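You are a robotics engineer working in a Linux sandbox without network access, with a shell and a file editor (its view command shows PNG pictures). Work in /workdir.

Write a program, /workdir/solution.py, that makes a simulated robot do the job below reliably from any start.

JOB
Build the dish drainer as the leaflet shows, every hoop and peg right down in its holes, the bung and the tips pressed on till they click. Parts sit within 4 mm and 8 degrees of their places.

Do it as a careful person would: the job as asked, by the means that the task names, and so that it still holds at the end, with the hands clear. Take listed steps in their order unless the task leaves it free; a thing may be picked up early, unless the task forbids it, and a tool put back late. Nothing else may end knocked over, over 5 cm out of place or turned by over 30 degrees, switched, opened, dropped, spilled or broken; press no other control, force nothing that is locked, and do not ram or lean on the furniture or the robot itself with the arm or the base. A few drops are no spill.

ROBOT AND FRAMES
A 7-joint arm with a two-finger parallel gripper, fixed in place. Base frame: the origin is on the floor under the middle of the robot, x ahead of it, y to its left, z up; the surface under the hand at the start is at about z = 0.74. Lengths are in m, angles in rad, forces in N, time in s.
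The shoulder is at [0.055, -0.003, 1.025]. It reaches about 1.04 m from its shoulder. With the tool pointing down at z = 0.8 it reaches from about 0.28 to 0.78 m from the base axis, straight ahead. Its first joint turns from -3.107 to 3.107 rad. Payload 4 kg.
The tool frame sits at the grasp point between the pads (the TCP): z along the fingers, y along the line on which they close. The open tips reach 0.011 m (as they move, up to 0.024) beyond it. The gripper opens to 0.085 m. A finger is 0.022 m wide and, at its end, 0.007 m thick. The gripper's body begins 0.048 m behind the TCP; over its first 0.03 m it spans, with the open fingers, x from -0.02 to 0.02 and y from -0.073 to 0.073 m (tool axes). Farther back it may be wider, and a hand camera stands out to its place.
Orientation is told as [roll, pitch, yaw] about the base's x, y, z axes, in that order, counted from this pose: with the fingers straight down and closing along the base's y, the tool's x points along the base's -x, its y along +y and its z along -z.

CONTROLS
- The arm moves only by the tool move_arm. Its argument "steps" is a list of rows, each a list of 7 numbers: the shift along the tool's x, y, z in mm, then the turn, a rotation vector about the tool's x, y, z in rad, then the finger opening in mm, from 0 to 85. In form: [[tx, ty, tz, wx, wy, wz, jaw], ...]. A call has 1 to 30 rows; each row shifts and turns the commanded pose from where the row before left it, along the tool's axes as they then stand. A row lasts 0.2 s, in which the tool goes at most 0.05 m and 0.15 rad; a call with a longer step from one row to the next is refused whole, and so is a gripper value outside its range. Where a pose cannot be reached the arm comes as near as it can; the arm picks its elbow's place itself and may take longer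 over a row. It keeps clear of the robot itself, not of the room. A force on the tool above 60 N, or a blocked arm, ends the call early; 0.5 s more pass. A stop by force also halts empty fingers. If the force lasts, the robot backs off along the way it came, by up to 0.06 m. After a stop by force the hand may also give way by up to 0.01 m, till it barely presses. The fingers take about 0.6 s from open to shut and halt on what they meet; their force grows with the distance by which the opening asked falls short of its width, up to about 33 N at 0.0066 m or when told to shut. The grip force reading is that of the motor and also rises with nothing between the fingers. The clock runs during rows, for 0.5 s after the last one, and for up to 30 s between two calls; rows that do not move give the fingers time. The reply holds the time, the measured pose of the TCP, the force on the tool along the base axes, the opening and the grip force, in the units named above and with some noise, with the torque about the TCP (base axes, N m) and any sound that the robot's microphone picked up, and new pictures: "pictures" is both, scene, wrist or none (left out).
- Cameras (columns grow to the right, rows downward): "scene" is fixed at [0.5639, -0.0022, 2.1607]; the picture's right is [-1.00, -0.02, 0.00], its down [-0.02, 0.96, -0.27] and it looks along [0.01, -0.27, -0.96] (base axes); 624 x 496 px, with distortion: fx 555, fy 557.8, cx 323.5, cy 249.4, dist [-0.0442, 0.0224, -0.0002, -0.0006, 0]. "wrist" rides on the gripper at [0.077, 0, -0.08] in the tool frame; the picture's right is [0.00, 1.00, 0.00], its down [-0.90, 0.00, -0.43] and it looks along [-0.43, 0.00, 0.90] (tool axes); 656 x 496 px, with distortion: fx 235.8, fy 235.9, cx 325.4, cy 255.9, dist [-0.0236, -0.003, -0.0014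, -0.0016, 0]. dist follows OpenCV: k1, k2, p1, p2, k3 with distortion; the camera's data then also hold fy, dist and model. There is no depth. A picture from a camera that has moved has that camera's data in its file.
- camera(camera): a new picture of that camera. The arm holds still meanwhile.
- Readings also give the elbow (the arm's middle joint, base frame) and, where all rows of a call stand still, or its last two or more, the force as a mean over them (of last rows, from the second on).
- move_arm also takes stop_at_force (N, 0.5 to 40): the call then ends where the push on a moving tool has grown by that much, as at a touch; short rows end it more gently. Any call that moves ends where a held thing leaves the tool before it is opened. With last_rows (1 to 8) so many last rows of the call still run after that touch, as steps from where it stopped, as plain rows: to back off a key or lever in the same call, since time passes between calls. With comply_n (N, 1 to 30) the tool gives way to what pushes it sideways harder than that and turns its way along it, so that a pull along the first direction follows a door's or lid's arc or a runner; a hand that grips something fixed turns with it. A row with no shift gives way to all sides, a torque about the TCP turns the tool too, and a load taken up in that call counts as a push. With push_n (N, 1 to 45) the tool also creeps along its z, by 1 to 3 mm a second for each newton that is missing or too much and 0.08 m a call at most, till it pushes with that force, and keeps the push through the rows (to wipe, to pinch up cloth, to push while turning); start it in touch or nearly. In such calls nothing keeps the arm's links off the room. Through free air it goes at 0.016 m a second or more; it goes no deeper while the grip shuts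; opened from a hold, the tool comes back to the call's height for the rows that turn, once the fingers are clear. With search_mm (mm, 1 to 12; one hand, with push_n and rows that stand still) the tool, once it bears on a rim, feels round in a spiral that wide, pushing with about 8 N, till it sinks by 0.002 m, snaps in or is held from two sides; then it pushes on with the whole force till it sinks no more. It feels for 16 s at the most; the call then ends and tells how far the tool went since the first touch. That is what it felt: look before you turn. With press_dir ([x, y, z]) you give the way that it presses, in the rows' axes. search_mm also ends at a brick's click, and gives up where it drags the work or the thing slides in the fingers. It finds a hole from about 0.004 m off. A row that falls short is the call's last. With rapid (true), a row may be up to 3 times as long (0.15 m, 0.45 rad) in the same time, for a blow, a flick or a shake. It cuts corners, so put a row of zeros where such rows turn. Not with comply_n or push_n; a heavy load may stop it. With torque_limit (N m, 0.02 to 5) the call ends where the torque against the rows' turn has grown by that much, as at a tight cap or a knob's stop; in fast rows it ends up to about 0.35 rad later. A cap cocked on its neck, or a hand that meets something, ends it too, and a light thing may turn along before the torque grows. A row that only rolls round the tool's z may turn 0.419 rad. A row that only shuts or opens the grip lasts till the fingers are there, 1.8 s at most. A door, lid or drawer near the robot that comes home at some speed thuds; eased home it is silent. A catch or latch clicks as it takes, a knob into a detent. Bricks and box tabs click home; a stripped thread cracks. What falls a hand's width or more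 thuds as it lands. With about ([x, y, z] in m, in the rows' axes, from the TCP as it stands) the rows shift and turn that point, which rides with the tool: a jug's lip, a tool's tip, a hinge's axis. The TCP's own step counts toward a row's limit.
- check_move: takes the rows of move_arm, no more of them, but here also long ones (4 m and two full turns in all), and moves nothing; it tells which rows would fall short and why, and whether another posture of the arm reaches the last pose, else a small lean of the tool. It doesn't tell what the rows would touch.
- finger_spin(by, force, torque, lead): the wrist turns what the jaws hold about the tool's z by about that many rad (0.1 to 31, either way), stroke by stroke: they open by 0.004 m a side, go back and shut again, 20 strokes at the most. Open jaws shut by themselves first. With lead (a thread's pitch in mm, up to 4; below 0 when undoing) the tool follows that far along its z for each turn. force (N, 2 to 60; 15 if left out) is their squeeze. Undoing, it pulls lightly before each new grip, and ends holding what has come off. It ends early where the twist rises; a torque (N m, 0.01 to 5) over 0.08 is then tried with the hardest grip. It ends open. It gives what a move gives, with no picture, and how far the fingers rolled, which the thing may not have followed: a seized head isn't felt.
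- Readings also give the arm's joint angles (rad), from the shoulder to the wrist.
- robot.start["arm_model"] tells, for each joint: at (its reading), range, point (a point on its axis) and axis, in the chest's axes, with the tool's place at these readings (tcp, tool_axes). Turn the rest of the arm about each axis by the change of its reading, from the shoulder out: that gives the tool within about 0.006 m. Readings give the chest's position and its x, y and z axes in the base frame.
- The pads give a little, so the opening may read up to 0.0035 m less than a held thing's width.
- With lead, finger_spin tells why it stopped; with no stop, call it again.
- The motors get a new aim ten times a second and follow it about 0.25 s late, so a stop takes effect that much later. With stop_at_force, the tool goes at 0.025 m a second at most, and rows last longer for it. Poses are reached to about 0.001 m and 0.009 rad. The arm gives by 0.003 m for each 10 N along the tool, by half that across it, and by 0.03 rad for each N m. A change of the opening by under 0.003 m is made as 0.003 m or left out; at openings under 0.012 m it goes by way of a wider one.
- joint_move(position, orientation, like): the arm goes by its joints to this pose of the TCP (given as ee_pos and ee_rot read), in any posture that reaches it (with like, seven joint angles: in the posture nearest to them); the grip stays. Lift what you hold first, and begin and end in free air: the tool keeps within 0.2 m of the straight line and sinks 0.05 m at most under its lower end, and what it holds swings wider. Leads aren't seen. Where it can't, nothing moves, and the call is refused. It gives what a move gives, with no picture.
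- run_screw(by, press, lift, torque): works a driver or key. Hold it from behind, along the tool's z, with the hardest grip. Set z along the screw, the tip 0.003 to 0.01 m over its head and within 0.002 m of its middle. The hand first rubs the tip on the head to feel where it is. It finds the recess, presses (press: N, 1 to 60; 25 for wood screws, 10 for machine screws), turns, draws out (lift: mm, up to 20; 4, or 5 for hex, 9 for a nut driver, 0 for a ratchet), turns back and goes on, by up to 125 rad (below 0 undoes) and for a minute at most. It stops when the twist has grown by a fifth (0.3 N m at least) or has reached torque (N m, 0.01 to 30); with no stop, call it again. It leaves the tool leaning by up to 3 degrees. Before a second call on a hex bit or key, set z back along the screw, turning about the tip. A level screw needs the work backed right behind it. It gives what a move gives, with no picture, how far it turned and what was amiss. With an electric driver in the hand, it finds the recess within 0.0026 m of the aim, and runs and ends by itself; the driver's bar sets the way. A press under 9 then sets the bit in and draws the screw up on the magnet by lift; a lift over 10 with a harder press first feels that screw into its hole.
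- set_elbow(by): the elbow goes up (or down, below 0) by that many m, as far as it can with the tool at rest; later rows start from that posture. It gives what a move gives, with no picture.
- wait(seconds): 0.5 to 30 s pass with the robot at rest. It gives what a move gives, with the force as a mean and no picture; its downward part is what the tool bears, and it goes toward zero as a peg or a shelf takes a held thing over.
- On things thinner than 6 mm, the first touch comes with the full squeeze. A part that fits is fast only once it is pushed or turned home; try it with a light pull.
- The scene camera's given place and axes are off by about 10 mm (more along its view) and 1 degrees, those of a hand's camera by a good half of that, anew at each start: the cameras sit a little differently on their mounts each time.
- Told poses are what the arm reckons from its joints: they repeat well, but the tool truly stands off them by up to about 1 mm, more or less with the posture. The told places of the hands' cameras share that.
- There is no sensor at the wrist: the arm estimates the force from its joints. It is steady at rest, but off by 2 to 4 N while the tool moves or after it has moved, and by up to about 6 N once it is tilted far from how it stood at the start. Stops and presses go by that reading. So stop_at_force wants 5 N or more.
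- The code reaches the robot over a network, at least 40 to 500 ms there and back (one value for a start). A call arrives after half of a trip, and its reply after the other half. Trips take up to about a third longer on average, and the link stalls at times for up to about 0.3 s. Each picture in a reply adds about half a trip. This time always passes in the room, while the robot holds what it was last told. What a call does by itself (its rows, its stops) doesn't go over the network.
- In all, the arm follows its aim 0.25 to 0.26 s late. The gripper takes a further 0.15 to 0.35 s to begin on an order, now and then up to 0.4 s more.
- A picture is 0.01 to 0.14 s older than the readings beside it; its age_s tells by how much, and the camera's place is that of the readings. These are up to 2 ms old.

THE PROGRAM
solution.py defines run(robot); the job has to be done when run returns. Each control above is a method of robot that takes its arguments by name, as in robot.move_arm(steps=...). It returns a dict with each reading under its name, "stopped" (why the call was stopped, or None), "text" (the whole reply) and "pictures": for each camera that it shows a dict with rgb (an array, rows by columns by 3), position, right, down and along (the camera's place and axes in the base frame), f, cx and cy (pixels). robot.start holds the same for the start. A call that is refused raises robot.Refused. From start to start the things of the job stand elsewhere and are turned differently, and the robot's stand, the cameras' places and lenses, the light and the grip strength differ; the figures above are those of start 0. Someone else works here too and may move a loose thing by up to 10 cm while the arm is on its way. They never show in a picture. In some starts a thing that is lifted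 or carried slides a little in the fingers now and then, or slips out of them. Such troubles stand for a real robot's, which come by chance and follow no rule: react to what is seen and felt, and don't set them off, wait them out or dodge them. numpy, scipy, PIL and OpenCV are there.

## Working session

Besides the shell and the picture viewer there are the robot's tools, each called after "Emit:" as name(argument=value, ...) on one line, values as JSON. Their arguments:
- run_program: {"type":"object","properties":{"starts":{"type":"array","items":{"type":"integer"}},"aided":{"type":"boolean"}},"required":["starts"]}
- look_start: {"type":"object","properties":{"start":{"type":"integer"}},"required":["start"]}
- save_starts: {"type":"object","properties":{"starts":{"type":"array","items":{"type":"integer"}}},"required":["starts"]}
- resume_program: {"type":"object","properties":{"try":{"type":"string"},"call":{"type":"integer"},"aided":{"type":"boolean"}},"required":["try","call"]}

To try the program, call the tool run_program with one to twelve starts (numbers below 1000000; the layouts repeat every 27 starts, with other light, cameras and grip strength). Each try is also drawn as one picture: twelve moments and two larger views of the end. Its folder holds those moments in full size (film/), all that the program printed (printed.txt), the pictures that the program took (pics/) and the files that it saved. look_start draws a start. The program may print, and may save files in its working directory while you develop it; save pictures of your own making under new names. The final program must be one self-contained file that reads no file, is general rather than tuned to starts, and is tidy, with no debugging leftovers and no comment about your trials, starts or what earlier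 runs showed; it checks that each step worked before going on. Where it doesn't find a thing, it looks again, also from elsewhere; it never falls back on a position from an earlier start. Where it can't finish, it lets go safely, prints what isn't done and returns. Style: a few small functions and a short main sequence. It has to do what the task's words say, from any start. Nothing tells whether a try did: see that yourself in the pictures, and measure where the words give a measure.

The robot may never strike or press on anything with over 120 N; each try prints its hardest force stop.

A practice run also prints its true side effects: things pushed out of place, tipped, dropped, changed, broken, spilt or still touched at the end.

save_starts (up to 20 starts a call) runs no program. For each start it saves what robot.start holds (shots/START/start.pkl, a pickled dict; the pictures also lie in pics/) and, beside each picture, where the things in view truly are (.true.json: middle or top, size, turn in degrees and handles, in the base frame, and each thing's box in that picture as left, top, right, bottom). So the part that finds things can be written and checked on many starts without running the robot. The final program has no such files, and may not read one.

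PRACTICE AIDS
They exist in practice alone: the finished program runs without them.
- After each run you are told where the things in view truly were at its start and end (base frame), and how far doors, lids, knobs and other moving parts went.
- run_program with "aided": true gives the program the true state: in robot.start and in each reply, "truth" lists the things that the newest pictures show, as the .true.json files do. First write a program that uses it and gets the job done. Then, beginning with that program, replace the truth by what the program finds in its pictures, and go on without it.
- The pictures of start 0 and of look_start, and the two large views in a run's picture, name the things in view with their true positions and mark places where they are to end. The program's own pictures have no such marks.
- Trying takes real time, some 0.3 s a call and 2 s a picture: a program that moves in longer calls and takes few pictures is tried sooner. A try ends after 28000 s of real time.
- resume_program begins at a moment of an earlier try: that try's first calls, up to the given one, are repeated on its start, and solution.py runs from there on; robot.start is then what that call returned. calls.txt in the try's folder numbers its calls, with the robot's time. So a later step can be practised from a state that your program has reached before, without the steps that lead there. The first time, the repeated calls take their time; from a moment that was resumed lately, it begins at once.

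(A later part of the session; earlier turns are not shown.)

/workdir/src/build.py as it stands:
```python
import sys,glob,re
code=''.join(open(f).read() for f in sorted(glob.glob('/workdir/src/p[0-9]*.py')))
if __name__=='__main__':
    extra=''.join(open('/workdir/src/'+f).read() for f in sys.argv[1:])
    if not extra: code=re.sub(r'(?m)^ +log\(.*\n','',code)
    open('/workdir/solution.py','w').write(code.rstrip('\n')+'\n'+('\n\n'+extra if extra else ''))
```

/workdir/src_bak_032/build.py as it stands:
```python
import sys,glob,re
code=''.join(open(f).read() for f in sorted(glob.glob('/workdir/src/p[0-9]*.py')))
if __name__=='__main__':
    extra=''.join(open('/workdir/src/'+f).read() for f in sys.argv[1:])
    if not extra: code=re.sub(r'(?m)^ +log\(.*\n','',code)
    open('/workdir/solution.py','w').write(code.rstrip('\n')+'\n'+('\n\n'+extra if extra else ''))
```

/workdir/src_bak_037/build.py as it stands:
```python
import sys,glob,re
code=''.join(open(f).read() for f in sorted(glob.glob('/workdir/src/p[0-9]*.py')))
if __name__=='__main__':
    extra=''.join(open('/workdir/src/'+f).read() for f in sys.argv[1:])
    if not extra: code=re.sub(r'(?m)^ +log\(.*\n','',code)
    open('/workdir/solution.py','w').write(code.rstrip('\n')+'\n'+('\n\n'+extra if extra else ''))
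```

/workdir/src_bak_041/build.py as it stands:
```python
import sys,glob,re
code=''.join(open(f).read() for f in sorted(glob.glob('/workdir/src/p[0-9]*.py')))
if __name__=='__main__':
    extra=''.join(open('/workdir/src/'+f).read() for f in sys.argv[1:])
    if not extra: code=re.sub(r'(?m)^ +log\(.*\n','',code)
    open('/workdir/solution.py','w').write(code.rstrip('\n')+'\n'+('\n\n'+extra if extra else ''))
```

```bash
cd /workdir; cp tmp/clean_043.py solution.py; wc -l solution.py src/p*.py; grep -n "log(\|desc(\|STATE" solution.py | head; python3 src/build.py >/dev/null; diff solution.py tmp/clean_043.py && echo same; ls
```

```text
  1475 solution.py
    91 src/p1_geometry.py
   181 src/p2_kit.py
   129 src/p3_camera.py
   187 src/p4_fit.py
   128 src/p5_hand.py
   126 src/p6_plan.py
   196 src/p7_bench.py
   427 src/p8_handle.py
    25 src/p9_run.py
  2965 total
196:    return np.clip(norm(np.log((rgb + 0.1) / (usual + 0.1)), axis=-1) / 0.12 - 0.5, 0, 1)
same
log.txt
pics
runs
shots
solution.py
src
src_bak_023
src_bak_028
src_bak_032
src_bak_037
src_bak_041
start0
tmp
```

```bash
cd /workdir; cat src/p8_handle.py
```

```text
# ---------------------------------------------------------------- handling

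FREE_SPOTS = [(x, -170, BOARD) for x in range(-180, 400, 60)] + [(-70, -30, 0), (20, -40, 0), (-60, 0, 0), (90, -35, 0)]
EDGE_SPOTS = [(x, -198, BOARD) for x in range(-180, 400, 70)]
DROP = 2
# How a part may sit in the hand: its move since the grip, the spread and reaches of the fit, and the doubt.
HOLDS = [(shift(), (0.5, 0.3, 0.3, 1, 1, 0.5), (4, 3, 2, 2), 0),
         (shift(), (2, 0.3, 3, 1, 1, 0.5), (12, 8, 5, 3, 2, 2), 0.12),
         (shift(), (2, 0.3, 3, 2, 6, 0.5), (12, 8, 5, 3, 2, 2), 0.22)]
SLIDES = [(shift(x, 0, z) @ turn(x=roll), (2, 0.3, 3, 1, 1.5, 0.5), (5, 3, 2, 2))
          for x, z, roll in itertools.product((-5, 0, 5), (-6, 0, 6), (-1.5, 0, 1.5))]
AIMS = sorted(((3 * a + 1.5 * b, 2.6 * b) for a in range(-2, 3) for b in range(-2, 3) if abs(a + b) <= 2), key=norm)


def steady(tray, points):
    """Whether a part does not tip, should it jut out over an edge."""
    borne = ground(tray, points) >= ground(tray, points.mean(0))
    hull = cv2.convexHull(points[borne, :2].astype(np.float32))
    return borne.all() or cv2.pointPolygonTest(hull, points.mean(0)[:2], True) > 8


def resting_places(room, tray, part):
    """Poses, not used before, in which the part could be let go just over a free spot."""
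    kind, spots = part.kind, FREE_SPOTS + EDGE_SPOTS * bool(part.kind.play)
    places = [tray @ shift(*spot) @ turn(z=spin) @ shift(z=DROP) @ rest
              for spot in spots for rest in kind.rests[:2] for spin in kind.headings(rest, 30)]
    return [place for place in places if box_gap(kind.boxes, (inv(place) @ room.points).T) > MARGIN
            and room.gap(place, kind.boxes) > 1 and steady(tray, apply(place, kind.points))
            and not any(np.allclose(place, tried) for tried in part.tried_places)]


def plan(bench, part):
    """The first carry of the shortest way to the seat: (grip, start, goal, whether that is the seat), or None."""
    room, kind = bench.room(part), part.kind
    here, seat = Station(room, kind, part.pose), Station(room, kind, bench.seat_of(part))
    for grip in part.failed_grips:
        here.rated[grip] = (here.rate(grip)[0] - 2, *here.rate(grip)[1:])
    goals, stages = [seat], [Station(room, kind, place) for place in resting_places(room, bench.tray, part)]
    while goals:
        _, grip, goal = here.best_carry(goals)
        if grip:
            return grip, here, goal, goal is seat
        if all(here.rate(other)[0] <= UNFIT for other in kind.grips):
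            break
        for stage in stages:
            stage.onward = Station(room, kind, shift(z=-DROP - 0.5) @ stage.likes[0]).best_carry(goals)[0]
        goals = sorted((stage for stage in stages if stage.onward > UNFIT / 2), key=lambda stage: -stage.onward)[:12]
        stages = [stage for stage in stages if stage not in goals]
    return None


def stroke(room, part, heading, far):
    """The first and last pose of a clear push with the shut fingertips that moves the part that far, or None."""
    points, boxes, size = part.points(), hand_boxes(0), 2 * part.kind.middle[2] + 20
    frame = shift(*points.mean(0)[:2], points[:, 2].min()) @ turn(z=heading)
    heights = np.minimum(np.ptp(points[:, 2]) * np.array([0.3, 0.6]), (12, 20))
    for roll, height, pitch, spin in itertools.product((0, -25, 25), heights, (0, -20, 20, 35), (0, 90, 180, 270)):
        attitude = turn(roll, pitch) @ turn(z=spin) @ TOOL_DOWN @ shift(z=-finger_reach(0))
        height -= apply(attitude, corners(boxes[[0, 4]]))[:, 2].min()
        line = [frame @ shift(x, 0, height) @ attitude for x in np.arange(-size, size + far, 4)]
        first = next((i for i, tool in enumerate(line) if box_gap(boxes, apply(inv(tool), points)) < 6), 0)
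        way = line[first:first + far // 4 + 2]
        if (first and box_gap(boxes[[0, 4]], apply(inv(way[0]), points)) < 7
                and all(room.access(tool, 0, STAND_OFF) > 0.5 for tool in way[::2])):
            return way[0], way[-1]
    return None


def grip_count(room, kind, placed):
    station = Station(room, kind, placed)
    return sum(station.rate(grip)[0] > UNFIT for grip in kind.grips[::2])


def plan_push(bench, part):
    """The push after which the part offers the most grips: (the hand's first and last pose, the part's new pose)."""
    room, kind, to_tray = bench.room(part), part.kind, inv(bench.tray)

    def gap(placed):
        """How free the part lies, both from other things and from the table's edge."""
        return min(room.gap(shift(z=4) @ placed, kind.boxes), (to_tray @ placed)[1, 3] + 200, 3)

    best, most = None, grip_count(room, kind, part.pose)
    for heading, far in itertools.product(np.degrees(rotvec(bench.tray)[2]) + np.arange(0, 360, 22.5), (20, 48)):
        way = [shift(*apply(turn(z=heading), (x, 0, 0))) @ part.pose for x in between(0, far, 4)]
        untried = all(norm((way[-1] - tried)[:3, 3]) > 19 for tried in part.tried_places)
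        push = untried and min(map(gap, way)) > gap(part.pose) - 2 and stroke(room, part, heading, far)
        count = push and grip_count(room, kind, way[-1])
        if count and count > most:
            best, most = (*push, way[-1]), count
    if best is None:
        raise Trouble('there is no way to grip it')
    return best


def refit(bench, part, view):
    """Corrects a resting part's pose from one picture; returns whether it is there."""
    kind = part.kind
    play = lean(part.pose) < 10 and kind.play
    pivot = part.pose if play else shift(*apply(part.pose, kind.middle))
    spread = (1.3, 1.3, 0.3, *(play or (0.5, 0.5)), 1)
    seen, support = fit(kind, part.pose, pivot, spread, [view], bench.solids(part), (6, 4, 2.5, 2, 2))
    part.pose = seen if support > 0.25 else part.pose
    return support > 0.25


def in_place(bench, part, views):
    """Whether the part is seen at its pose, in these views or else from close by."""
    def shown(views):
        pivot = shift(*apply(part.pose, part.kind.middle))
        seen, support = fit(part.kind, part.pose, pivot, (2, 2, 1.5, 2, 2, 2), views, bench.solids(part))
        error = inv(pivot) @ seen @ inv(part.pose) @ pivot
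        log('placed', desc(error, np.eye(4)), support)
        return support > 0.35 and norm(error[:3, 3]) < 4 and lean(error) < 8

    return shown(views) or shown(bench.look_closely(part))


def at_seat(bench, part):
    """Whether the part stood in its seat when it was last seen."""
    ends = corners(part.kind.boxes)
    return any(np.abs(apply(part.pose @ spin, ends) - apply(bench.seat_of(part), ends)).max() < 4.5
               for spin in part.kind.spins)


def sight_seat(bench, part, view):
    """The seat as it is seen from the present posture. If the tray has slid, all that stands in it follows."""
    if part.base is not None:
        refit(bench, part.base, view)
        return bench.seat_of(part)
    tray, seat = bench.slide @ bench.tray, bench.seat_of(part)
    numbers, points = seen_holes(view, tray)
    weights = np.exp(-(norm(points - seat[:3, 3], axis=1) / 80) ** 2)
    error = shift(*weights @ (points - hole_points(tray)[numbers]) / (weights.sum() + 0.2))
    log('seat error', error[:2, 3], len(numbers), round(weights.sum(), 1))
    if norm(error[:3, 3]) > 2.5:
        bench.slide = error @ bench.slide
        for other in bench.parts:
            other.pose = error @ other.pose if other.done else other.pose
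    return error @ seat


class Carry:
    """A part on its way, from the grip to the release. Its pose in the tool's frame: `gripped` at first, `held` now."""

    def __init__(self, bench, part, grip):
        self.bench, self.hand, self.part, self.grip = bench, bench.hand, part, grip
        self.gripped, self.held, self.support = None, None, 0

    def take(self, start):
        """Grips the part and lifts it clear."""
        hand, part, grip = self.hand, self.part, self.grip
        _, part.pose, opening = start.rate(grip)
        self.bench.travel(part.pose @ grip.tool @ shift(z=-STAND_OFF), opening=opening)
        if not refit(self.bench, part, hand.look()):
            raise Trouble('it is no longer there')
        tool = part.pose @ grip.tool
        hand.move(tool @ shift(z=-STAND_OFF))
        if hand.move(tool, 4, stop_at_force=9):
            raise Trouble('the fingers met something')
        if grip.grazes:
            hand.move(hand.aim @ shift(*hand.aim[2, :3] * (-6, 0, -6)), 0.7, stop_at_force=5)
        x, _, z = (inv(hand.pose) @ tool)[:3, 3]
        hand.open_to(0)
        if not self.holds():
            raise Trouble('the fingers missed it')
        self.held = self.gripped = shift(x, 0, z) @ inv(grip.tool)
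        if hand.move(shift(z=self.lift()) @ hand.aim, 4, stop_at_force=15):
            raise Trouble('it did not come up')

    def lift(self):
        return 25 if self.part.rack is None else max(50, self.part.kind.entry + 12)

    def holds(self):
        return -5 < self.hand.width - self.grip.width < 3

    def carrier(self, view):
        """The tool's frame at a view, narrowed as far as the grip squashes a hollow rubber tip."""
        squash = min(1, (view.opening + 0.8) / self.grip.width) if self.part.kind is TIP else 1
        return view.tool @ np.diag([1, squash, 1, 1])

    def measure(self, views, holds):
        """Finds how the part sits in the hand; returns whether that is as it was gripped."""
        pivot, solids = shift(*self.grip.spot), self.bench.solids(self.part)
        fits = [(*fit(self.part.kind, pivot @ move @ inv(pivot) @ self.gripped, pivot, spread, views, solids,
                      reaches, self.carrier), doubt) for move, spread, reaches, doubt in holds]
        self.held, self.support, doubt = max(fits, key=lambda found: found[1] - found[2])
        log('held', self.held[:3, 3] - self.gripped[:3, 3], np.degrees(rotvec(self.held @ inv(self.gripped))), round(self.support, 2), doubt)
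        return doubt == 0 and self.support > 0.35

    def show(self, placed, thorough=False):
        """Carries the part next to that pose and measures it there, from more sides if in doubt; returns a picture."""
        views = []
        for tool in self.poses_round(placed @ inv(self.gripped)):
            self.bench.travel(tool, self.part, self.gripped)
            views.append(self.hand.look())
            if not thorough and len(views) == 1 and self.measure(views, HOLDS):
                return views[0]
        self.measure(views, HOLDS + [(*slide, 0.03 if self.part.kind.play else 0.12) for slide in SLIDES])
        if not self.holds() or self.support < 0.2:
            raise Trouble('it does not sit right in the hand')
        return views[0]

    def poses_round(self, tool):
        """Up to three clear poses near `tool`; in the first, if there is room, the part does not hide its seat."""
        room, boxes, (x, y) = self.bench.room(self.part), hand_boxes(self.hand.width), tool[:2, 1]

        def gap(other):
            return min(room.gap(other, boxes), room.gap(other @ self.gripped, self.part.kind.boxes))

        def moved(along, side, up):
            return shift(side * x - along * y, side * y + along * x, up) @ tool

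        side = max((22, -22), key=lambda side: gap(moved(0, side, 0)) if wrist_joints(moved(0, side, 0)) else UNFIT)
        others = [moved(0, side, 0), moved(16, side / 2, 15), moved(-16, side / 2, 15), moved(0, -side, 0)]
        return [other for other in others if wrist_joints(other) and gap(other) > 5][:2] + [tool]

    def enters(self, goal):
        """Lowers the part as far as it goes without a click; returns whether its hole has caught it."""
        hand, kind = self.hand, self.part.kind
        hand.move(shift(z=kind.snap - 7) @ goal @ inv(self.held), 3, stop_at_force=8)
        log('touch', desc(inv(goal) @ hand.pose @ self.held, np.eye(4)))
        height = (hand.pose @ self.held - goal)[2, 3]
        if height > kind.snap + 2 and (height < kind.caught or not kind.play) and self.holds():
            height = (hand.press(10) @ self.held - goal)[2, 3]
            log('pressed', [0, 0, round(float(height), 1)], 'lean')
        if not self.holds():
            raise Trouble('it slipped out')
        met_nothing = kind.snap and height < kind.snap - 3 and not hand.clicked
        return height < kind.caught and not met_nothing

    def insert(self, goal, aims):
        """Tries the part at these offsets from the goal, lifting it between them; returns whether it is in."""
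        hand = self.hand
        for aim in aims:
            hover = shift(*aim, self.part.kind.entry + 12) @ goal @ inv(self.held)
            hand.move(hover, 10)
            if self.enters(shift(*aim) @ goal):
                return True
            hand.move(shift(z=(hover - hand.aim)[2, 3]) @ hand.aim, 4, stop_at_force=15)
        return False

    def put_in(self, goal):
        """Takes the part to its seat and sets it in, looking again and feeling farther round if it does not enter."""
        bench, hand, part, kind = self.bench, self.hand, self.part, self.part.kind
        spin = inv(bench.seat_of(part)) @ goal
        for tries in (1, 7, 19):
            goal = sight_seat(bench, part, self.show(shift(z=kind.entry + 12) @ goal, tries > 1)) @ spin
            if self.insert(goal, AIMS[:tries]):
                if kind is BUNG and lean(self.held) > 145:
                    hand.press(24, inward=0.2)
                    log('pushed', desc(inv(goal) @ hand.pose @ self.held, np.eye(4)))
                return self.release(shift(z=kind.snap * (not hand.clicked)) @ bench.seat_of(part) @ spin)
        raise Trouble('it does not go in')

    def set_down(self, goal):
        self.show(shift(z=12) @ goal)
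        self.hand.move(shift(z=12) @ goal @ inv(self.held), 10)
        self.lower(goal)

    def lower(self, goal):
        self.hand.move(shift(z=3) @ goal @ inv(self.held), 4, stop_at_force=8)
        self.hand.move(shift(z=-6) @ goal @ inv(self.held), 1, stop_at_force=5)
        self.release(self.hand.pose @ self.held)

    def release(self, placed):
        self.part.pose, self.held = placed, None
        if self.hand.jaw == 0:
            self.hand.open_to(max(self.hand.width, self.grip.width) + 8)
        self.hand.move(self.hand.aim @ shift(z=-STAND_OFF), 8, stop_at_force=15)

    def break_off(self):
        """Puts the part back if it is still held, and draws the open hand away."""
        back = self.part.pose
        if self.held is None or self.hand.width < 2:
            return self.release(back)
        with contextlib.suppress(Trouble):
            self.bench.travel(shift(z=self.lift()) @ back @ inv(self.held), self.part, self.held)
            if self.part.kind.play and self.insert(back, AIMS):
                return self.release(back)
        self.lower(back)


def nudge(bench, part):
    """Pushes a part that cannot be gripped where it lies into the open."""
    hand = bench.hand
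    first, last, moved = plan_push(bench, part)
    part.tried_places.append(moved)
    log('NUDGE', desc(part.pose), '->', desc(moved), 'tool', desc(first @ TOOL_DOWN))
    bench.travel(shift(z=STAND_OFF) @ first, opening=0)
    if not hand.move(first, 4, stop_at_force=9):
        hand.move(last, 2, stop_at_force=8)
        part.pose = moved
    hand.move(shift(z=STAND_OFF) @ hand.aim, 8, stop_at_force=15)


def carry_over(bench, part, grip, start, goal, seats):
    """Carries the part from one station to another, which is its seat if `seats`."""
    carry = Carry(bench, part, grip)
    try:
        carry.take(start)
        part.tried_places.append(goal.likes[0])
        (carry.put_in if seats else carry.set_down)(goal.rate(grip)[1])
    except Trouble:
        part.failed_grips.append(grip)
        carry.break_off()
        raise


def carry_on(bench, part):
    """Takes the part one move nearer to its seat; returns whether it is in it."""
    planned = plan(bench, part)
    if planned is None:
        nudge(bench, part)
        return False
    carry_over(bench, part, *planned)
    return planned[-1]


def set_aside(bench, part, later):
    """Carries a loose part to a near spot where it will be easy to grip in the room `later`."""
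    bench.locate(part)
    room, kind = bench.room(part), part.kind
    places = sorted(resting_places(room, bench.tray, part), key=lambda place: norm((place - part.pose)[:3, 3]))
    goals = (Station(room, kind, place) for place in places if grip_count(later, kind, place) > 25)
    here = Station(room, kind, part.pose)
    _, grip, goal = here.best_carry(list(itertools.islice(goals, 20)))
    log('PLAN tip aside', desc(part.pose), grip and desc(goal.likes[0]), grip and grip.spot)
    if grip:
        carry_over(bench, part, grip, here, goal, False)


def clear_tips(bench):
    """Sets aside the tips that could hardly be gripped where they are, once all the pegs stand."""
    for tip in (part for part in bench.parts if part.kind is TIP and part.pose is not None):
        others = [copy.copy(part) for part in bench.parts if part is not tip]
        for part in others:
            part.pose = bench.seat_of(part) if part.kind is PEG else part.pose
        later = Room(bench.tray, others)
        if grip_count(later, TIP, tip.pose) < min(6, grip_count(bench.room(tip), TIP, tip.pose)):
            with contextlib.suppress(Trouble):
                set_aside(bench, tip, later)


def click_home(bench, part):
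    """Presses the part down with the shut fingertips until it clicks."""
    hand, seat = bench.hand, Station(bench.room(part), part.kind, part.pose)
    pusher = max(part.kind.pushers, key=lambda grip: seat.rate(grip)[0])
    if seat.rate(pusher)[0] == UNFIT:
        raise Trouble('there is no way to press it')
    tool = seat.rate(pusher)[1] @ pusher.tool
    bench.travel(shift(z=15) @ tool, opening=0)
    hand.move(shift(z=-10) @ tool, 3, stop_at_force=8)
    log('pusher touch', desc(inv(part.pose) @ hand.pose @ inv(tool) @ part.pose, np.eye(4)))
    for force in (27, 38):
        if not hand.clicked:
            hand.press(force, inward=0.2)
            log('pushed', desc(inv(part.pose) @ hand.pose @ inv(tool) @ part.pose, np.eye(4)))
    hand.move(shift(z=15) @ tool, 8)
    part.pose = shift(z=-part.kind.snap * hand.clicked) @ part.pose


def seen_upright(bench, part, views, lead):
    """Measures how a seated hoop leans; returns whether upright fits the views best by `lead`, and how well."""
    seat, solids = bench.seat_of(part), bench.solids(part)
    fits = [fit(part.kind, seat @ turn(x=angle), seat, (1, 0.5, 0.3, 1, 0.3, 0.5), views, solids, (3, 2, 2))
            for angle in (-4, -2, 0, 2, 4)]
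    part.pose, support = max(fits, key=lambda found: found[1])
    log('sway', round(np.degrees(rotvec(inv(seat) @ part.pose))[0], 1), np.round([found[1] for found in fits], 2).tolist())
    return lean(part.pose) < 1 and all(support - other >= lead for placed, other in fits if lean(placed) > 1), support


def stand_upright(bench, part, views):
    """Rights a hoop that leans in its holes, guiding its top between the loose fingers; returns the last views."""
    hand, kind = bench.hand, part.kind
    if kind.paint is not chrome or seen_upright(bench, part, views, 0.15)[0]:
        return views
    for _ in range(8):
        views = bench.look_closely(part)
        upright, support = seen_upright(bench, part, views, 0)
        if upright or support < 0.35:
            break
        leaning = Station(bench.room(part), kind, part.pose)
        grip = max(kind.grips, key=lambda grip: leaning.rate(grip)[0] - grip.cost)
        score, like, opening = leaning.rate(grip)
        if score == UNFIT:
            break
        tool = like @ grip.tool
        way = (bench.seat_of(part) @ inv(part.pose) @ tool - tool)[:3, 3]
        past, centred = (shift(*way * (1 + more / norm(way))) @ tool for more in (2, 0))
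        log('RIGHTING', way, desc(tool @ TOOL_DOWN), opening, grip.spot)
        bench.travel(tool @ shift(z=-STAND_OFF), opening=opening)
        if not hand.move(tool, 4, stop_at_force=9):
            hand.open_to(grip.width + 3)
            hand.follow(glide(hand.aim, past, 0.5) + [past] * 4 + glide(past, centred, 0.5), stop_at_force=9)
            hand.open_to(grip.width + 8)
        hand.move(hand.aim @ shift(z=-STAND_OFF), 4, stop_at_force=15)
    return views


def assemble(bench, part):
    """Gets one part into its seat, finding it anew after each set-down or mishap."""
    hand, mishaps = bench.hand, 0
    hand.clicked = False
    for attempt in range(16):
        try:
            if part.rack is None:
                bench.locate(part)
            elif attempt:
                bench.recover(part)
            if (part.kind.snap or not at_seat(bench, part)) and not carry_on(bench, part):
                continue
            if not in_place(bench, part, stand_upright(bench, part, [hand.look()])):
                raise Trouble('it is not seen in its seat')
            if part.kind is TIP and not hand.clicked:
                click_home(bench, part)
            part.done = not part.kind.snap
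        except Trouble as trouble:
            log('MISHAP', trouble)
            mishaps += 1
            if mishaps > 5:
                raise
        if part.done or (part.kind.snap and hand.clicked):
            part.done = True
            return
    raise Trouble('it does not come to its seat')
```

```bash
cd /workdir; cat src/p5_hand.py src/p9_run.py; cat src/p2_kit.py
```

```text
# ---------------------------------------------------------------- the arm

SHOULDER = np.array([55, -3, 1025])
UPPER_ARM, FOREARM, WRIST = 421, 314, 310
NEAREST, FARTHEST = 285, 716


def wrist_offset(tool):
    return tool[:3, 3] - WRIST * tool[:3, 2] - SHOULDER


def wrist_joints(tool, roll=2.6):
    """The last two joint angles with the elbow up, or None out of comfortable reach."""
    offset = wrist_offset(tool)
    distance, out = norm(offset), norm(offset[:2])
    if not NEAREST <= distance <= FARTHEST or out < 150:
        return None
    dip = np.arccos((distance ** 2 + FOREARM ** 2 - UPPER_ARM ** 2) / (2 * distance * FOREARM))
    slope = np.arctan2(offset[2], out) - dip
    forearm, under = np.array([(*offset[:2] / out * np.cos(angle), np.sin(angle))
                               for angle in (slope, slope - np.pi / 2)]) @ tool[:3, :3]
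    bend, twist = np.arccos(np.clip(forearm[2], -1, 1)), np.arctan2(-forearm[1], forearm[0])
    return (bend, twist) if 0.25 < bend < 1.95 and abs(twist) < roll and under[2] > -0.3 * np.sin(bend) else None


def within_reach(tool):
    """The pose, moved level towards or away from the shoulder as far as the arm needs."""
    offset = wrist_offset(tool)
    low, high = np.sqrt(np.maximum(np.array([NEAREST + 2, FARTHEST - 2]) ** 2 - offset[2] ** 2, 160 ** 2))
    out = norm(offset[:2])
    return shift(*offset[:2] * (np.clip(out, low, high) / out - 1)) @ tool


def heading_and_tilt(tool):
    """Splits an attitude into a turn about the upright and a tilt (a level rotation vector)."""
    axis = np.cross((0, 0, -1), tool[:3, 2])
    tilt = axis / max(norm(axis), 1e-9) * rad(lean(tool @ TOOL_DOWN))
    return rotvec(pose(rotvec=-tilt) @ tool @ TOOL_DOWN)[2], tilt


def glide(start, goal, step=30, long_way=False):
    """Poses in a straight line from start to goal, each within one row of the last."""
    (h0, t0), (h1, t1) = heading_and_tilt(start), heading_and_tilt(goal)
    spin = (h1 - h0 + np.pi) % (2 * np.pi) - np.pi
    spin -= long_way * np.sign(spin) * 2 * np.pi
    line = goal[:3, 3] - start[:3, 3]
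    count = int(max(norm(line) / step, (abs(spin) + norm(t1 - t0)) / 0.13)) + 1
    return [pose(start[:3, 3] + s * line, t0 + s * (t1 - t0)) @ pose(rotvec=(0, 0, h0 + s * spin)) @ TOOL_DOWN
            for s in np.arange(1, count + 1) / count]


class Hand:
    """The arm and gripper. `aim` follows the commanded pose, `pose` is the measured one."""

    def __init__(self, robot):
        self.robot, self.jaw, self.mount, self.white, self.clicked = robot, 85, np.eye(4), 180, False
        self.read(robot.start)
        self.aim, self.view = self.pose, View(robot.start['pictures']['wrist'], self.pose)

    def read(self, reply):
        self.reply, self.width = reply, reply['gripper_width'] * 1000
        self.clicked |= 'snap' in reply.get('heard', '')
        attitude = Rotation.from_euler('xyz', reply['ee_rot']).as_rotvec()
        self.pose = pose(np.multiply(reply['ee_pos'], 1000), attitude) @ TOOL_DOWN

    def call(self, control, **arguments):
        try:
            self.read(getattr(self.robot, control)(**arguments))
        except self.robot.Refused as refusal:
            raise Trouble(refusal) from None

    def follow(self, poses, jaws=None, **options):
        """Goes through the poses; returns why the arm stopped early, or None."""
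        jaws = jaws or [self.jaw] * len(poses)
        self.jaw = jaws[-1]
        for first in range(0, len(poses), 30):
            chain = [self.aim] + poses[first:first + 30]
            steps = [inv(a) @ b for a, b in zip(chain, chain[1:])]
            rows = [[*map(float, step[:3, 3]), *map(float, rotvec(step)), float(jaw)]
                    for step, jaw in zip(steps, jaws[first:])]
            self.call('move_arm', steps=rows, **options)
            self.track(chain[-1])
            if self.reply['stopped']:
                return self.reply['stopped']
        return None

    def track(self, asked):
        """Estimates the commanded pose, round which the arm hunts a little."""
        miss = inv(asked) @ self.pose
        gain = 1 if norm(miss[:3, 3]) > 1.3 else 0.2
        self.aim = asked @ pose(miss[:3, 3] * gain, rotvec(miss) * gain)

    def move(self, goal, step=30, **options):
        return self.follow(glide(self.aim, goal, step), **options)

    def press(self, force, inward=0):
        """Pushes down with that force, then eases off; returns the pose at full force.

        A slant `inward` makes up for the arm's outward give.
        """
        out = (self.pose[:3, 3] - SHOULDER) * (1, 1, 0)
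        down = (-(inward * out / norm(out) + (0, 0, 1)) @ self.aim[:3, :3]).tolist()
        self.follow([self.aim] * 10, push_n=force, press_dir=down)
        deepest = self.pose
        self.follow([self.aim] * 7, push_n=3, press_dir=down)
        return deepest

    def open_to(self, opening):
        self.jaw = min(opening, 85)
        self.follow([self.aim])

    def look(self):
        self.call('wait', seconds=0.5)
        picture = self.robot.camera(camera='wrist')['pictures']['wrist']
        self.view = View(picture, self.pose, self.width, self.mount, self.white)
        return self.view

    def unwind(self):
        """Rolls the last joint to the middle of its range."""
        roll = self.reply['joint angles'][6]
        self.follow([self.aim @ pose(rotvec=(0, 0, angle)) for angle in between(0, roll, 0.13)])

    def raise_elbow(self):
        if abs(self.reply['joint angles'][2]) > 0.6:
            self.call('set_elbow', by=0.15)
            self.track(self.aim)



def inspect(bench):
    """Looks over the drainer from above, and takes back `done` from parts that are not in their seats."""
    log('=== PART 18 inspect')
    views = bench.look_from(bench.viewpoints(apply(bench.tray, HOLES * (1, 1, 4)), 3, (280, 330), pitches=(-25, -10)))
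    for part in bench.parts:
        part.done = in_place(bench, part, stand_upright(bench, part, views))


def run(robot):
    bench = Bench(robot)
    try:
        bench.find_tray()
        bench.survey()
        for part in bench.parts:
            if part.kind is PEG:
                clear_tips(bench)
            assemble(bench, part)
        inspect(bench)
    except Trouble as trouble:
        print('Stopped:', trouble)
    bench.withdraw()
    missing = [part.kind.name for part in bench.parts if not part.done]
    print('Not done: ' + ', '.join(missing) if missing else 'The drainer is built.')

# ---------------------------------------------------------------- the kit
# The tray's frame: origin in the middle of its top, x along it to the right, y away from the robot.

TRAY_HEIGHT = 774
BOARD, TABLE = -24, -34
HOLES = np.array([(30, 72, 22), (-135, 72, 10), (-5, 72, 10)]
                 + [(-145 + 30 * i, y, 10) for y in (15, -75) for i in range(6)]
                 + [(x, y, 16) for y in (-5, -75) for x in (65, 140)], float)  # x, y, diameter
FIXTURES = np.array([
    [(-900, -265, -80), (570, 500, TABLE)], [(-400, -228, -80), (400, 124, BOARD)],
    [(-170, -105, -80), (170, 105, 0)],  # tray, then its four rims
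    [(-170, -105, -80), (170, -100, 4)], [(-170, 100, -80), (170, 105, 4)],
    [(-170, -105, -80), (-165, 105, 4)], [(165, -105, -80), (170, 105, 4)],
    [(-369, 24, -80), (-211, 48, 21)], [(-388, -146, -80), (-196, -32, 17)],  # hoop racks
    [(203, -69, -80), (381, -39, 16)], [(333, 13, -80), (359, 79, 4)],  # peg and divider racks
    [(115, -175, -80), (145, -145, -8)],  # bung holder
    [(660, -600, -80), (900, 500, 900)],  # wall
], float)
LEAFLET = shift(0, 115, TABLE) @ turn(x=-30), np.array([[(-330, 0, 0), (270, 1, 300)]])  # its frame and box
TOOL_DOWN = turn(y=180)
CAMERA_PLACE = (77, 0, -80)  # in the tool's frame


def finger_reach(opening):
    """How far the fingertips stand beyond the TCP."""
    return 11 + 0.93 * (np.sqrt(57.2 ** 2 - (opening / 2 - 4.9) ** 2) - 43.1)


def hand_boxes(opening):
    """The hand as boxes in the tool's frame: the fingers tightly, the rest with a margin."""
    half, tip = opening / 2, finger_reach(opening)
    finger = [(11, half, half + 7.5, tip - 38, tip), (11, half, half + 14.5, tip - 45, tip - 7),
              (20, half, half + 35, tip - 62, tip - 39), (20, half / 2, min(half + 50, 77), tip - 82, tip - 62)]
    boxes = [[(-x, y0, z0), (x, y1, z1)] for x, y0, y1, z0, z1 in finger]
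    boxes += [[(-x, -y1, z0), (x, -y0, z1)] for x, y0, y1, z0, z1 in finger]
    boxes += [[(-22, -30, -90), (22, 30, -46)], [(-22, -75, -95), (22, 75, -56)], [(-40, -42, -110), (40, 42, -62)],
              [(-66, -26, -126), (-30, 26, -76)], [(-50, -50, -340), (50, 50, -98)],
              [(40, -20, -128), (109, 20, -66)], [(40, -50, -175), (90, 50, -120)]]
    return np.array(boxes, float)


class Grip:
    """A way to hold a part at `point`, which then lies `side` off the pads' middle and `depth` in from the tips."""

    def __init__(self, point, width, attitude, side, depth):
        self.width, self.spot = width, (side, 0, finger_reach(width) - depth)
        self.tool = shift(*point) @ attitude @ TOOL_DOWN @ inv(shift(*self.spot))  # in the part's frame
        self.cost = max(0, 8 - min(depth, 11 - abs(side))) / 2 + abs(side) / 20 + abs(point[0]) / 20
        self.grazes = depth < 3  # the fingertips go down to the ground


def grips(point, width, pitches, spots, rolls=(0,), spins=(0,)):
    return [Grip(point, width, turn(z=spin) @ turn(x=roll) @ turn(y=pitch), *spot)
            for spin, pitch, roll, spot in itertools.product(spins, pitches, rolls, spots)]


class Kind:
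    """A kind of part: convex pieces in a frame with the origin at its foot and z up as it is fitted.

    It slides `entry` into its seat, is surely in its hole from `caught` on, and goes the last `snap` with a click.
    It looks alike at all its `spins`. A slender one, standing in holes, may lean by `play` degrees about its x and y.
    `paint` tests for its colour; `contrast`, if there is one to rely on, is how the colour changes at its edge.
    """

    def __init__(self, name, pieces, looks, holds, entry, rests, caught=6, snap=0, spins=(0, 180), play=None):
        self.name, self.pieces, (self.paint, self.contrast) = name, pieces, looks
        self.entry, self.caught, self.snap, self.play = entry, caught, snap, play
        self.spins = [turn(z=spin) for spin in spins]
        self.points = np.vstack(pieces)
        self.boxes = np.array([(piece.min(0), piece.max(0)) for piece in pieces])
        self.middle = np.array([0, 0, self.points[:, 2].max() / 2])
        self.grips = [g for g in holds if box_gap(hand_boxes(g.width + 3), apply(inv(g.tool), self.points)) > 0.9]
        self.pushers = grips(2 * self.middle, 0, range(-20, 21, 5), [(0, 0)])
        self.rests = [self.resting(rest) for rest in rests]

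    def resting(self, attitude):
        """The pose with this attitude on the plane z = 0, with the middle over the origin."""
        centred = attitude @ shift(*-self.middle)
        return shift(z=-apply(centred, self.points)[:, 2].min()) @ centred

    def headings(self, rest, step):
        """The turns about the upright that make a difference to a resting pose."""
        return range(0, 1 if len(self.spins) > 2 and not lying(rest) else 360, step)


def hoop(name, span, height):
    bend = [(span - 20 + 20 * np.cos(a), 0, height - 23 + 20 * np.sin(a)) for a in rad([0, 30, 60, 90])]
    side = [(span, 0, 0)] + bend
    path = side + [(-x, y, z) for x, y, z in side[::-1]]
    holds = grips((0, 0, height - 3), 6, range(-30, 31, 15), DEEP, rolls=range(-40, 41, 10))
    holds += grips((0, 0, height - 3), 6, [0], ENDS, rolls=range(-90, 91, 15))
    for share in (0.62, 0.35):
        leg, spins = (span, 0, share * height), (75, 90, 105, 255, 270, 285)
        holds += grips(leg, 6, STEEP + [-110, 110, -125, 125], CORNERS, spins=spins)
        holds += grips(leg, 6, (90, -90), ENDS, spins=spins)
    return Kind(name, [rod(a, b, 3) for a, b in zip(path, path[1:])], CHROME, holds, entry=17, rests=[turn(x=90)],
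                play=(1.5, 0.3))


def thin(planes, size):
    """How far each pixel of a picture stands out from the usual colour round it."""
    rgb = np.dstack(planes)
    usual = cv2.medianBlur(np.clip(rgb * 180, 0, 255).astype(np.uint8), size) / 180
    return np.clip(norm(np.log((rgb + 0.1) / (usual + 0.1)), axis=-1) / 0.12 - 0.5, 0, 1)


def chrome(red, green, blue):
    return thin((red, green, blue), 25) * np.clip(3 - 10 * (red - blue) / (red + 0.05), 0, 1)


def beech(red, green, blue):
    warm = np.clip(10 * (red - blue) / (red + 0.05) - 2, 0, 1)
    return thin((red, green, blue), 41) * warm * np.clip((green / (red + 0.01) - 0.72) / 0.05, 0, 1)


def teal(red, green, blue):
    return np.clip((green - red) / (green + 0.08) / 0.2 - 0.5, 0, 1)


def dark(red, green, blue):
    dim = np.clip((0.42 - green + 3 * np.maximum(blue - red, 0)) / 0.12, 0, 1)
    return dim * np.clip((blue + 0.03) / (red + 0.03) / 0.15 - 4.6, 0, 1) * (1 - teal(red, green, blue))


CHROME, BEECH, TEAL, DARK = (chrome, None), (beech, None), (teal, (-1, 1, 0)), (dark, (-1, -0.2, 0.2))
ROUND, SLANTS = range(0, 360, 15), list(range(-30, 31, 10))
STEEP, ACROSS, INVERTED = ([sign * pitch for pitch in pitches for sign in (1, -1)]
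                           for pitches in ((35, 45, 55), (75, 90, 105), (125, 135, 145, 165, 180)))
DEEP, ENDS = [(0, 12)], [(0, 1.5), (0, 4), (0, 7)]
CORNERS = [(side * (11 - depth), depth) for depth in (1, 2.5, 6) for side in (-1, 1)]
SHALLOW = [(side * (11 - depth), depth) for depth in (3, 4, 5, 7) for side in (-1, 0, 1)] + [(0, 10)]

TALL_HOOP, PLATE_HOOP = hoop('tall hoop', 65, 144), hoop('plate hoop', 45, 99)
PEG = Kind('peg', [lathe((5, 0), (6, 1), (6, 108)), lathe((4, 108), (4, 119), (3, 120))], BEECH,
           grips((0, 0, 98), 12, SLANTS, DEEP)
           + [grip for height in (85, 60, 30) for grip in grips((0, 0, height), 12, STEEP + ACROSS, CORNERS + ENDS)],
           entry=17, rests=[turn(x=90)], spins=ROUND, play=(1, 1))
DIVIDER = Kind('divider', [block((-1.5, -23, 0), (1.5, 23, 88)), block((-4, -14, 88), (4, 14, 106))], TEAL,
               [grip for height, depth in ((99, 10), (99, 7), (99, 4), (103, 3))
                for grip in grips((0, 0, height), 8, range(-40, 41, 5), [(0, depth)], spins=[90])]
               + [grip for height, width in ((98, 28), (65, 46), (30, 46))
                  for grip in grips((0, 0, height), width, SLANTS + STEEP + ACROSS, CORNERS + ENDS)],
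               entry=86, caught=10, rests=[turn(y=88.4)], play=(0.3, 3))
CUP = Kind('cup', [np.vstack([lathe((3, 0), (3, 90))[::2] + (x, y, 0) for x in (-34, 34) for y in (-23, 23)]
                             + [block((-34, -26, 0), (34, 26, 90), 9), block((-37, -23, 0), (37, 23, 90), 9)])], DARK,
           [grip for height, depth in ((76, 12), (83, 7)) for width, spin in ((54, 0), (76, 90))
            for grip in grips((0, 0, height), width, SLANTS + STEEP, [(0, depth)], spins=[spin])],
           entry=17, caught=10, rests=[turn()])
BUNG = Kind('bung', [lathe((8, 0), (8.9, 1), (8.9, 16)), lathe((13.6, 16), (14, 17.5), (13.6, 19.2)),
                     lathe((6, 19), (6, 28)), lathe((6, 27), (7.9, 31), (7.9, 37), (6, 39.3))], DARK,
            grips((0, 0, 33), 16, SLANTS + STEEP + ACROSS, SHALLOW) + grips((0, 0, 6), 18, ACROSS, SHALLOW)
            + grips((0, 0, 18), 28, ACROSS, [(0, 7)]) + grips((0, 0, 19.5), 39, [0], SHALLOW, rolls=(90, -90)),
            entry=18, caught=10, snap=6, rests=[turn(), turn(y=90), turn(y=72), turn(y=108)], spins=ROUND)
TIP = Kind('tip', [lathe((8.8, 0), (8.8, 13), (8.2, 16), (6.5, 18.5), (4, 20.2), (1, 20.8))], TEAL,
           grips((0, 0, 8), 18, [-15, 15] + SLANTS + STEEP + ACROSS + INVERTED, SHALLOW)
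           + grips((0, 0, 10.4), 21, [0], SHALLOW, rolls=(90, -90)),
           entry=10, caught=7.5, snap=5, rests=[turn(), turn(y=90), turn(y=135), turn(y=180)], spins=ROUND)


class Part:
    """One part. It belongs at `seat` on the part `base`, or else on the tray, and is packed at `rack`."""

    def __init__(self, kind, seat, rack=None, base=None):
        self.kind, self.seat, self.rack, self.base = kind, seat, rack, base
        self.pose, self.done, self.tried_places, self.failed_grips = None, False, [], []

    def points(self):
        return apply(self.pose, self.kind.points)


def leaflet_steps():
    """The parts in the leaflet's order; among equals, so that none is carried over another."""
    cup = Part(CUP, shift(115, 62, -17))
    hoops = [Part(PLATE_HOOP, shift(5 - 30 * i, -30, -17) @ turn(z=90), shift(-212 - 32 * i, -90, -20) @ turn(z=90))
             for i in range(6)]
    pegs = [Part(PEG, shift(x, y, -17), shift(223 + 46 * i, -54, -20))
            for i, (x, y) in enumerate([(65, -5), (65, -75), (140, -5), (140, -75)])]
    return [Part(BUNG, shift(30, 72, -18)), cup, Part(DIVIDER, shift(z=4), shift(345, 46, -20), cup),
            Part(TALL_HOOP, shift(-70, 72, -17), shift(-290, 35, -20)), *hoops, *pegs,
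            *[Part(TIP, shift(z=110), base=peg) for peg in pegs]]
```

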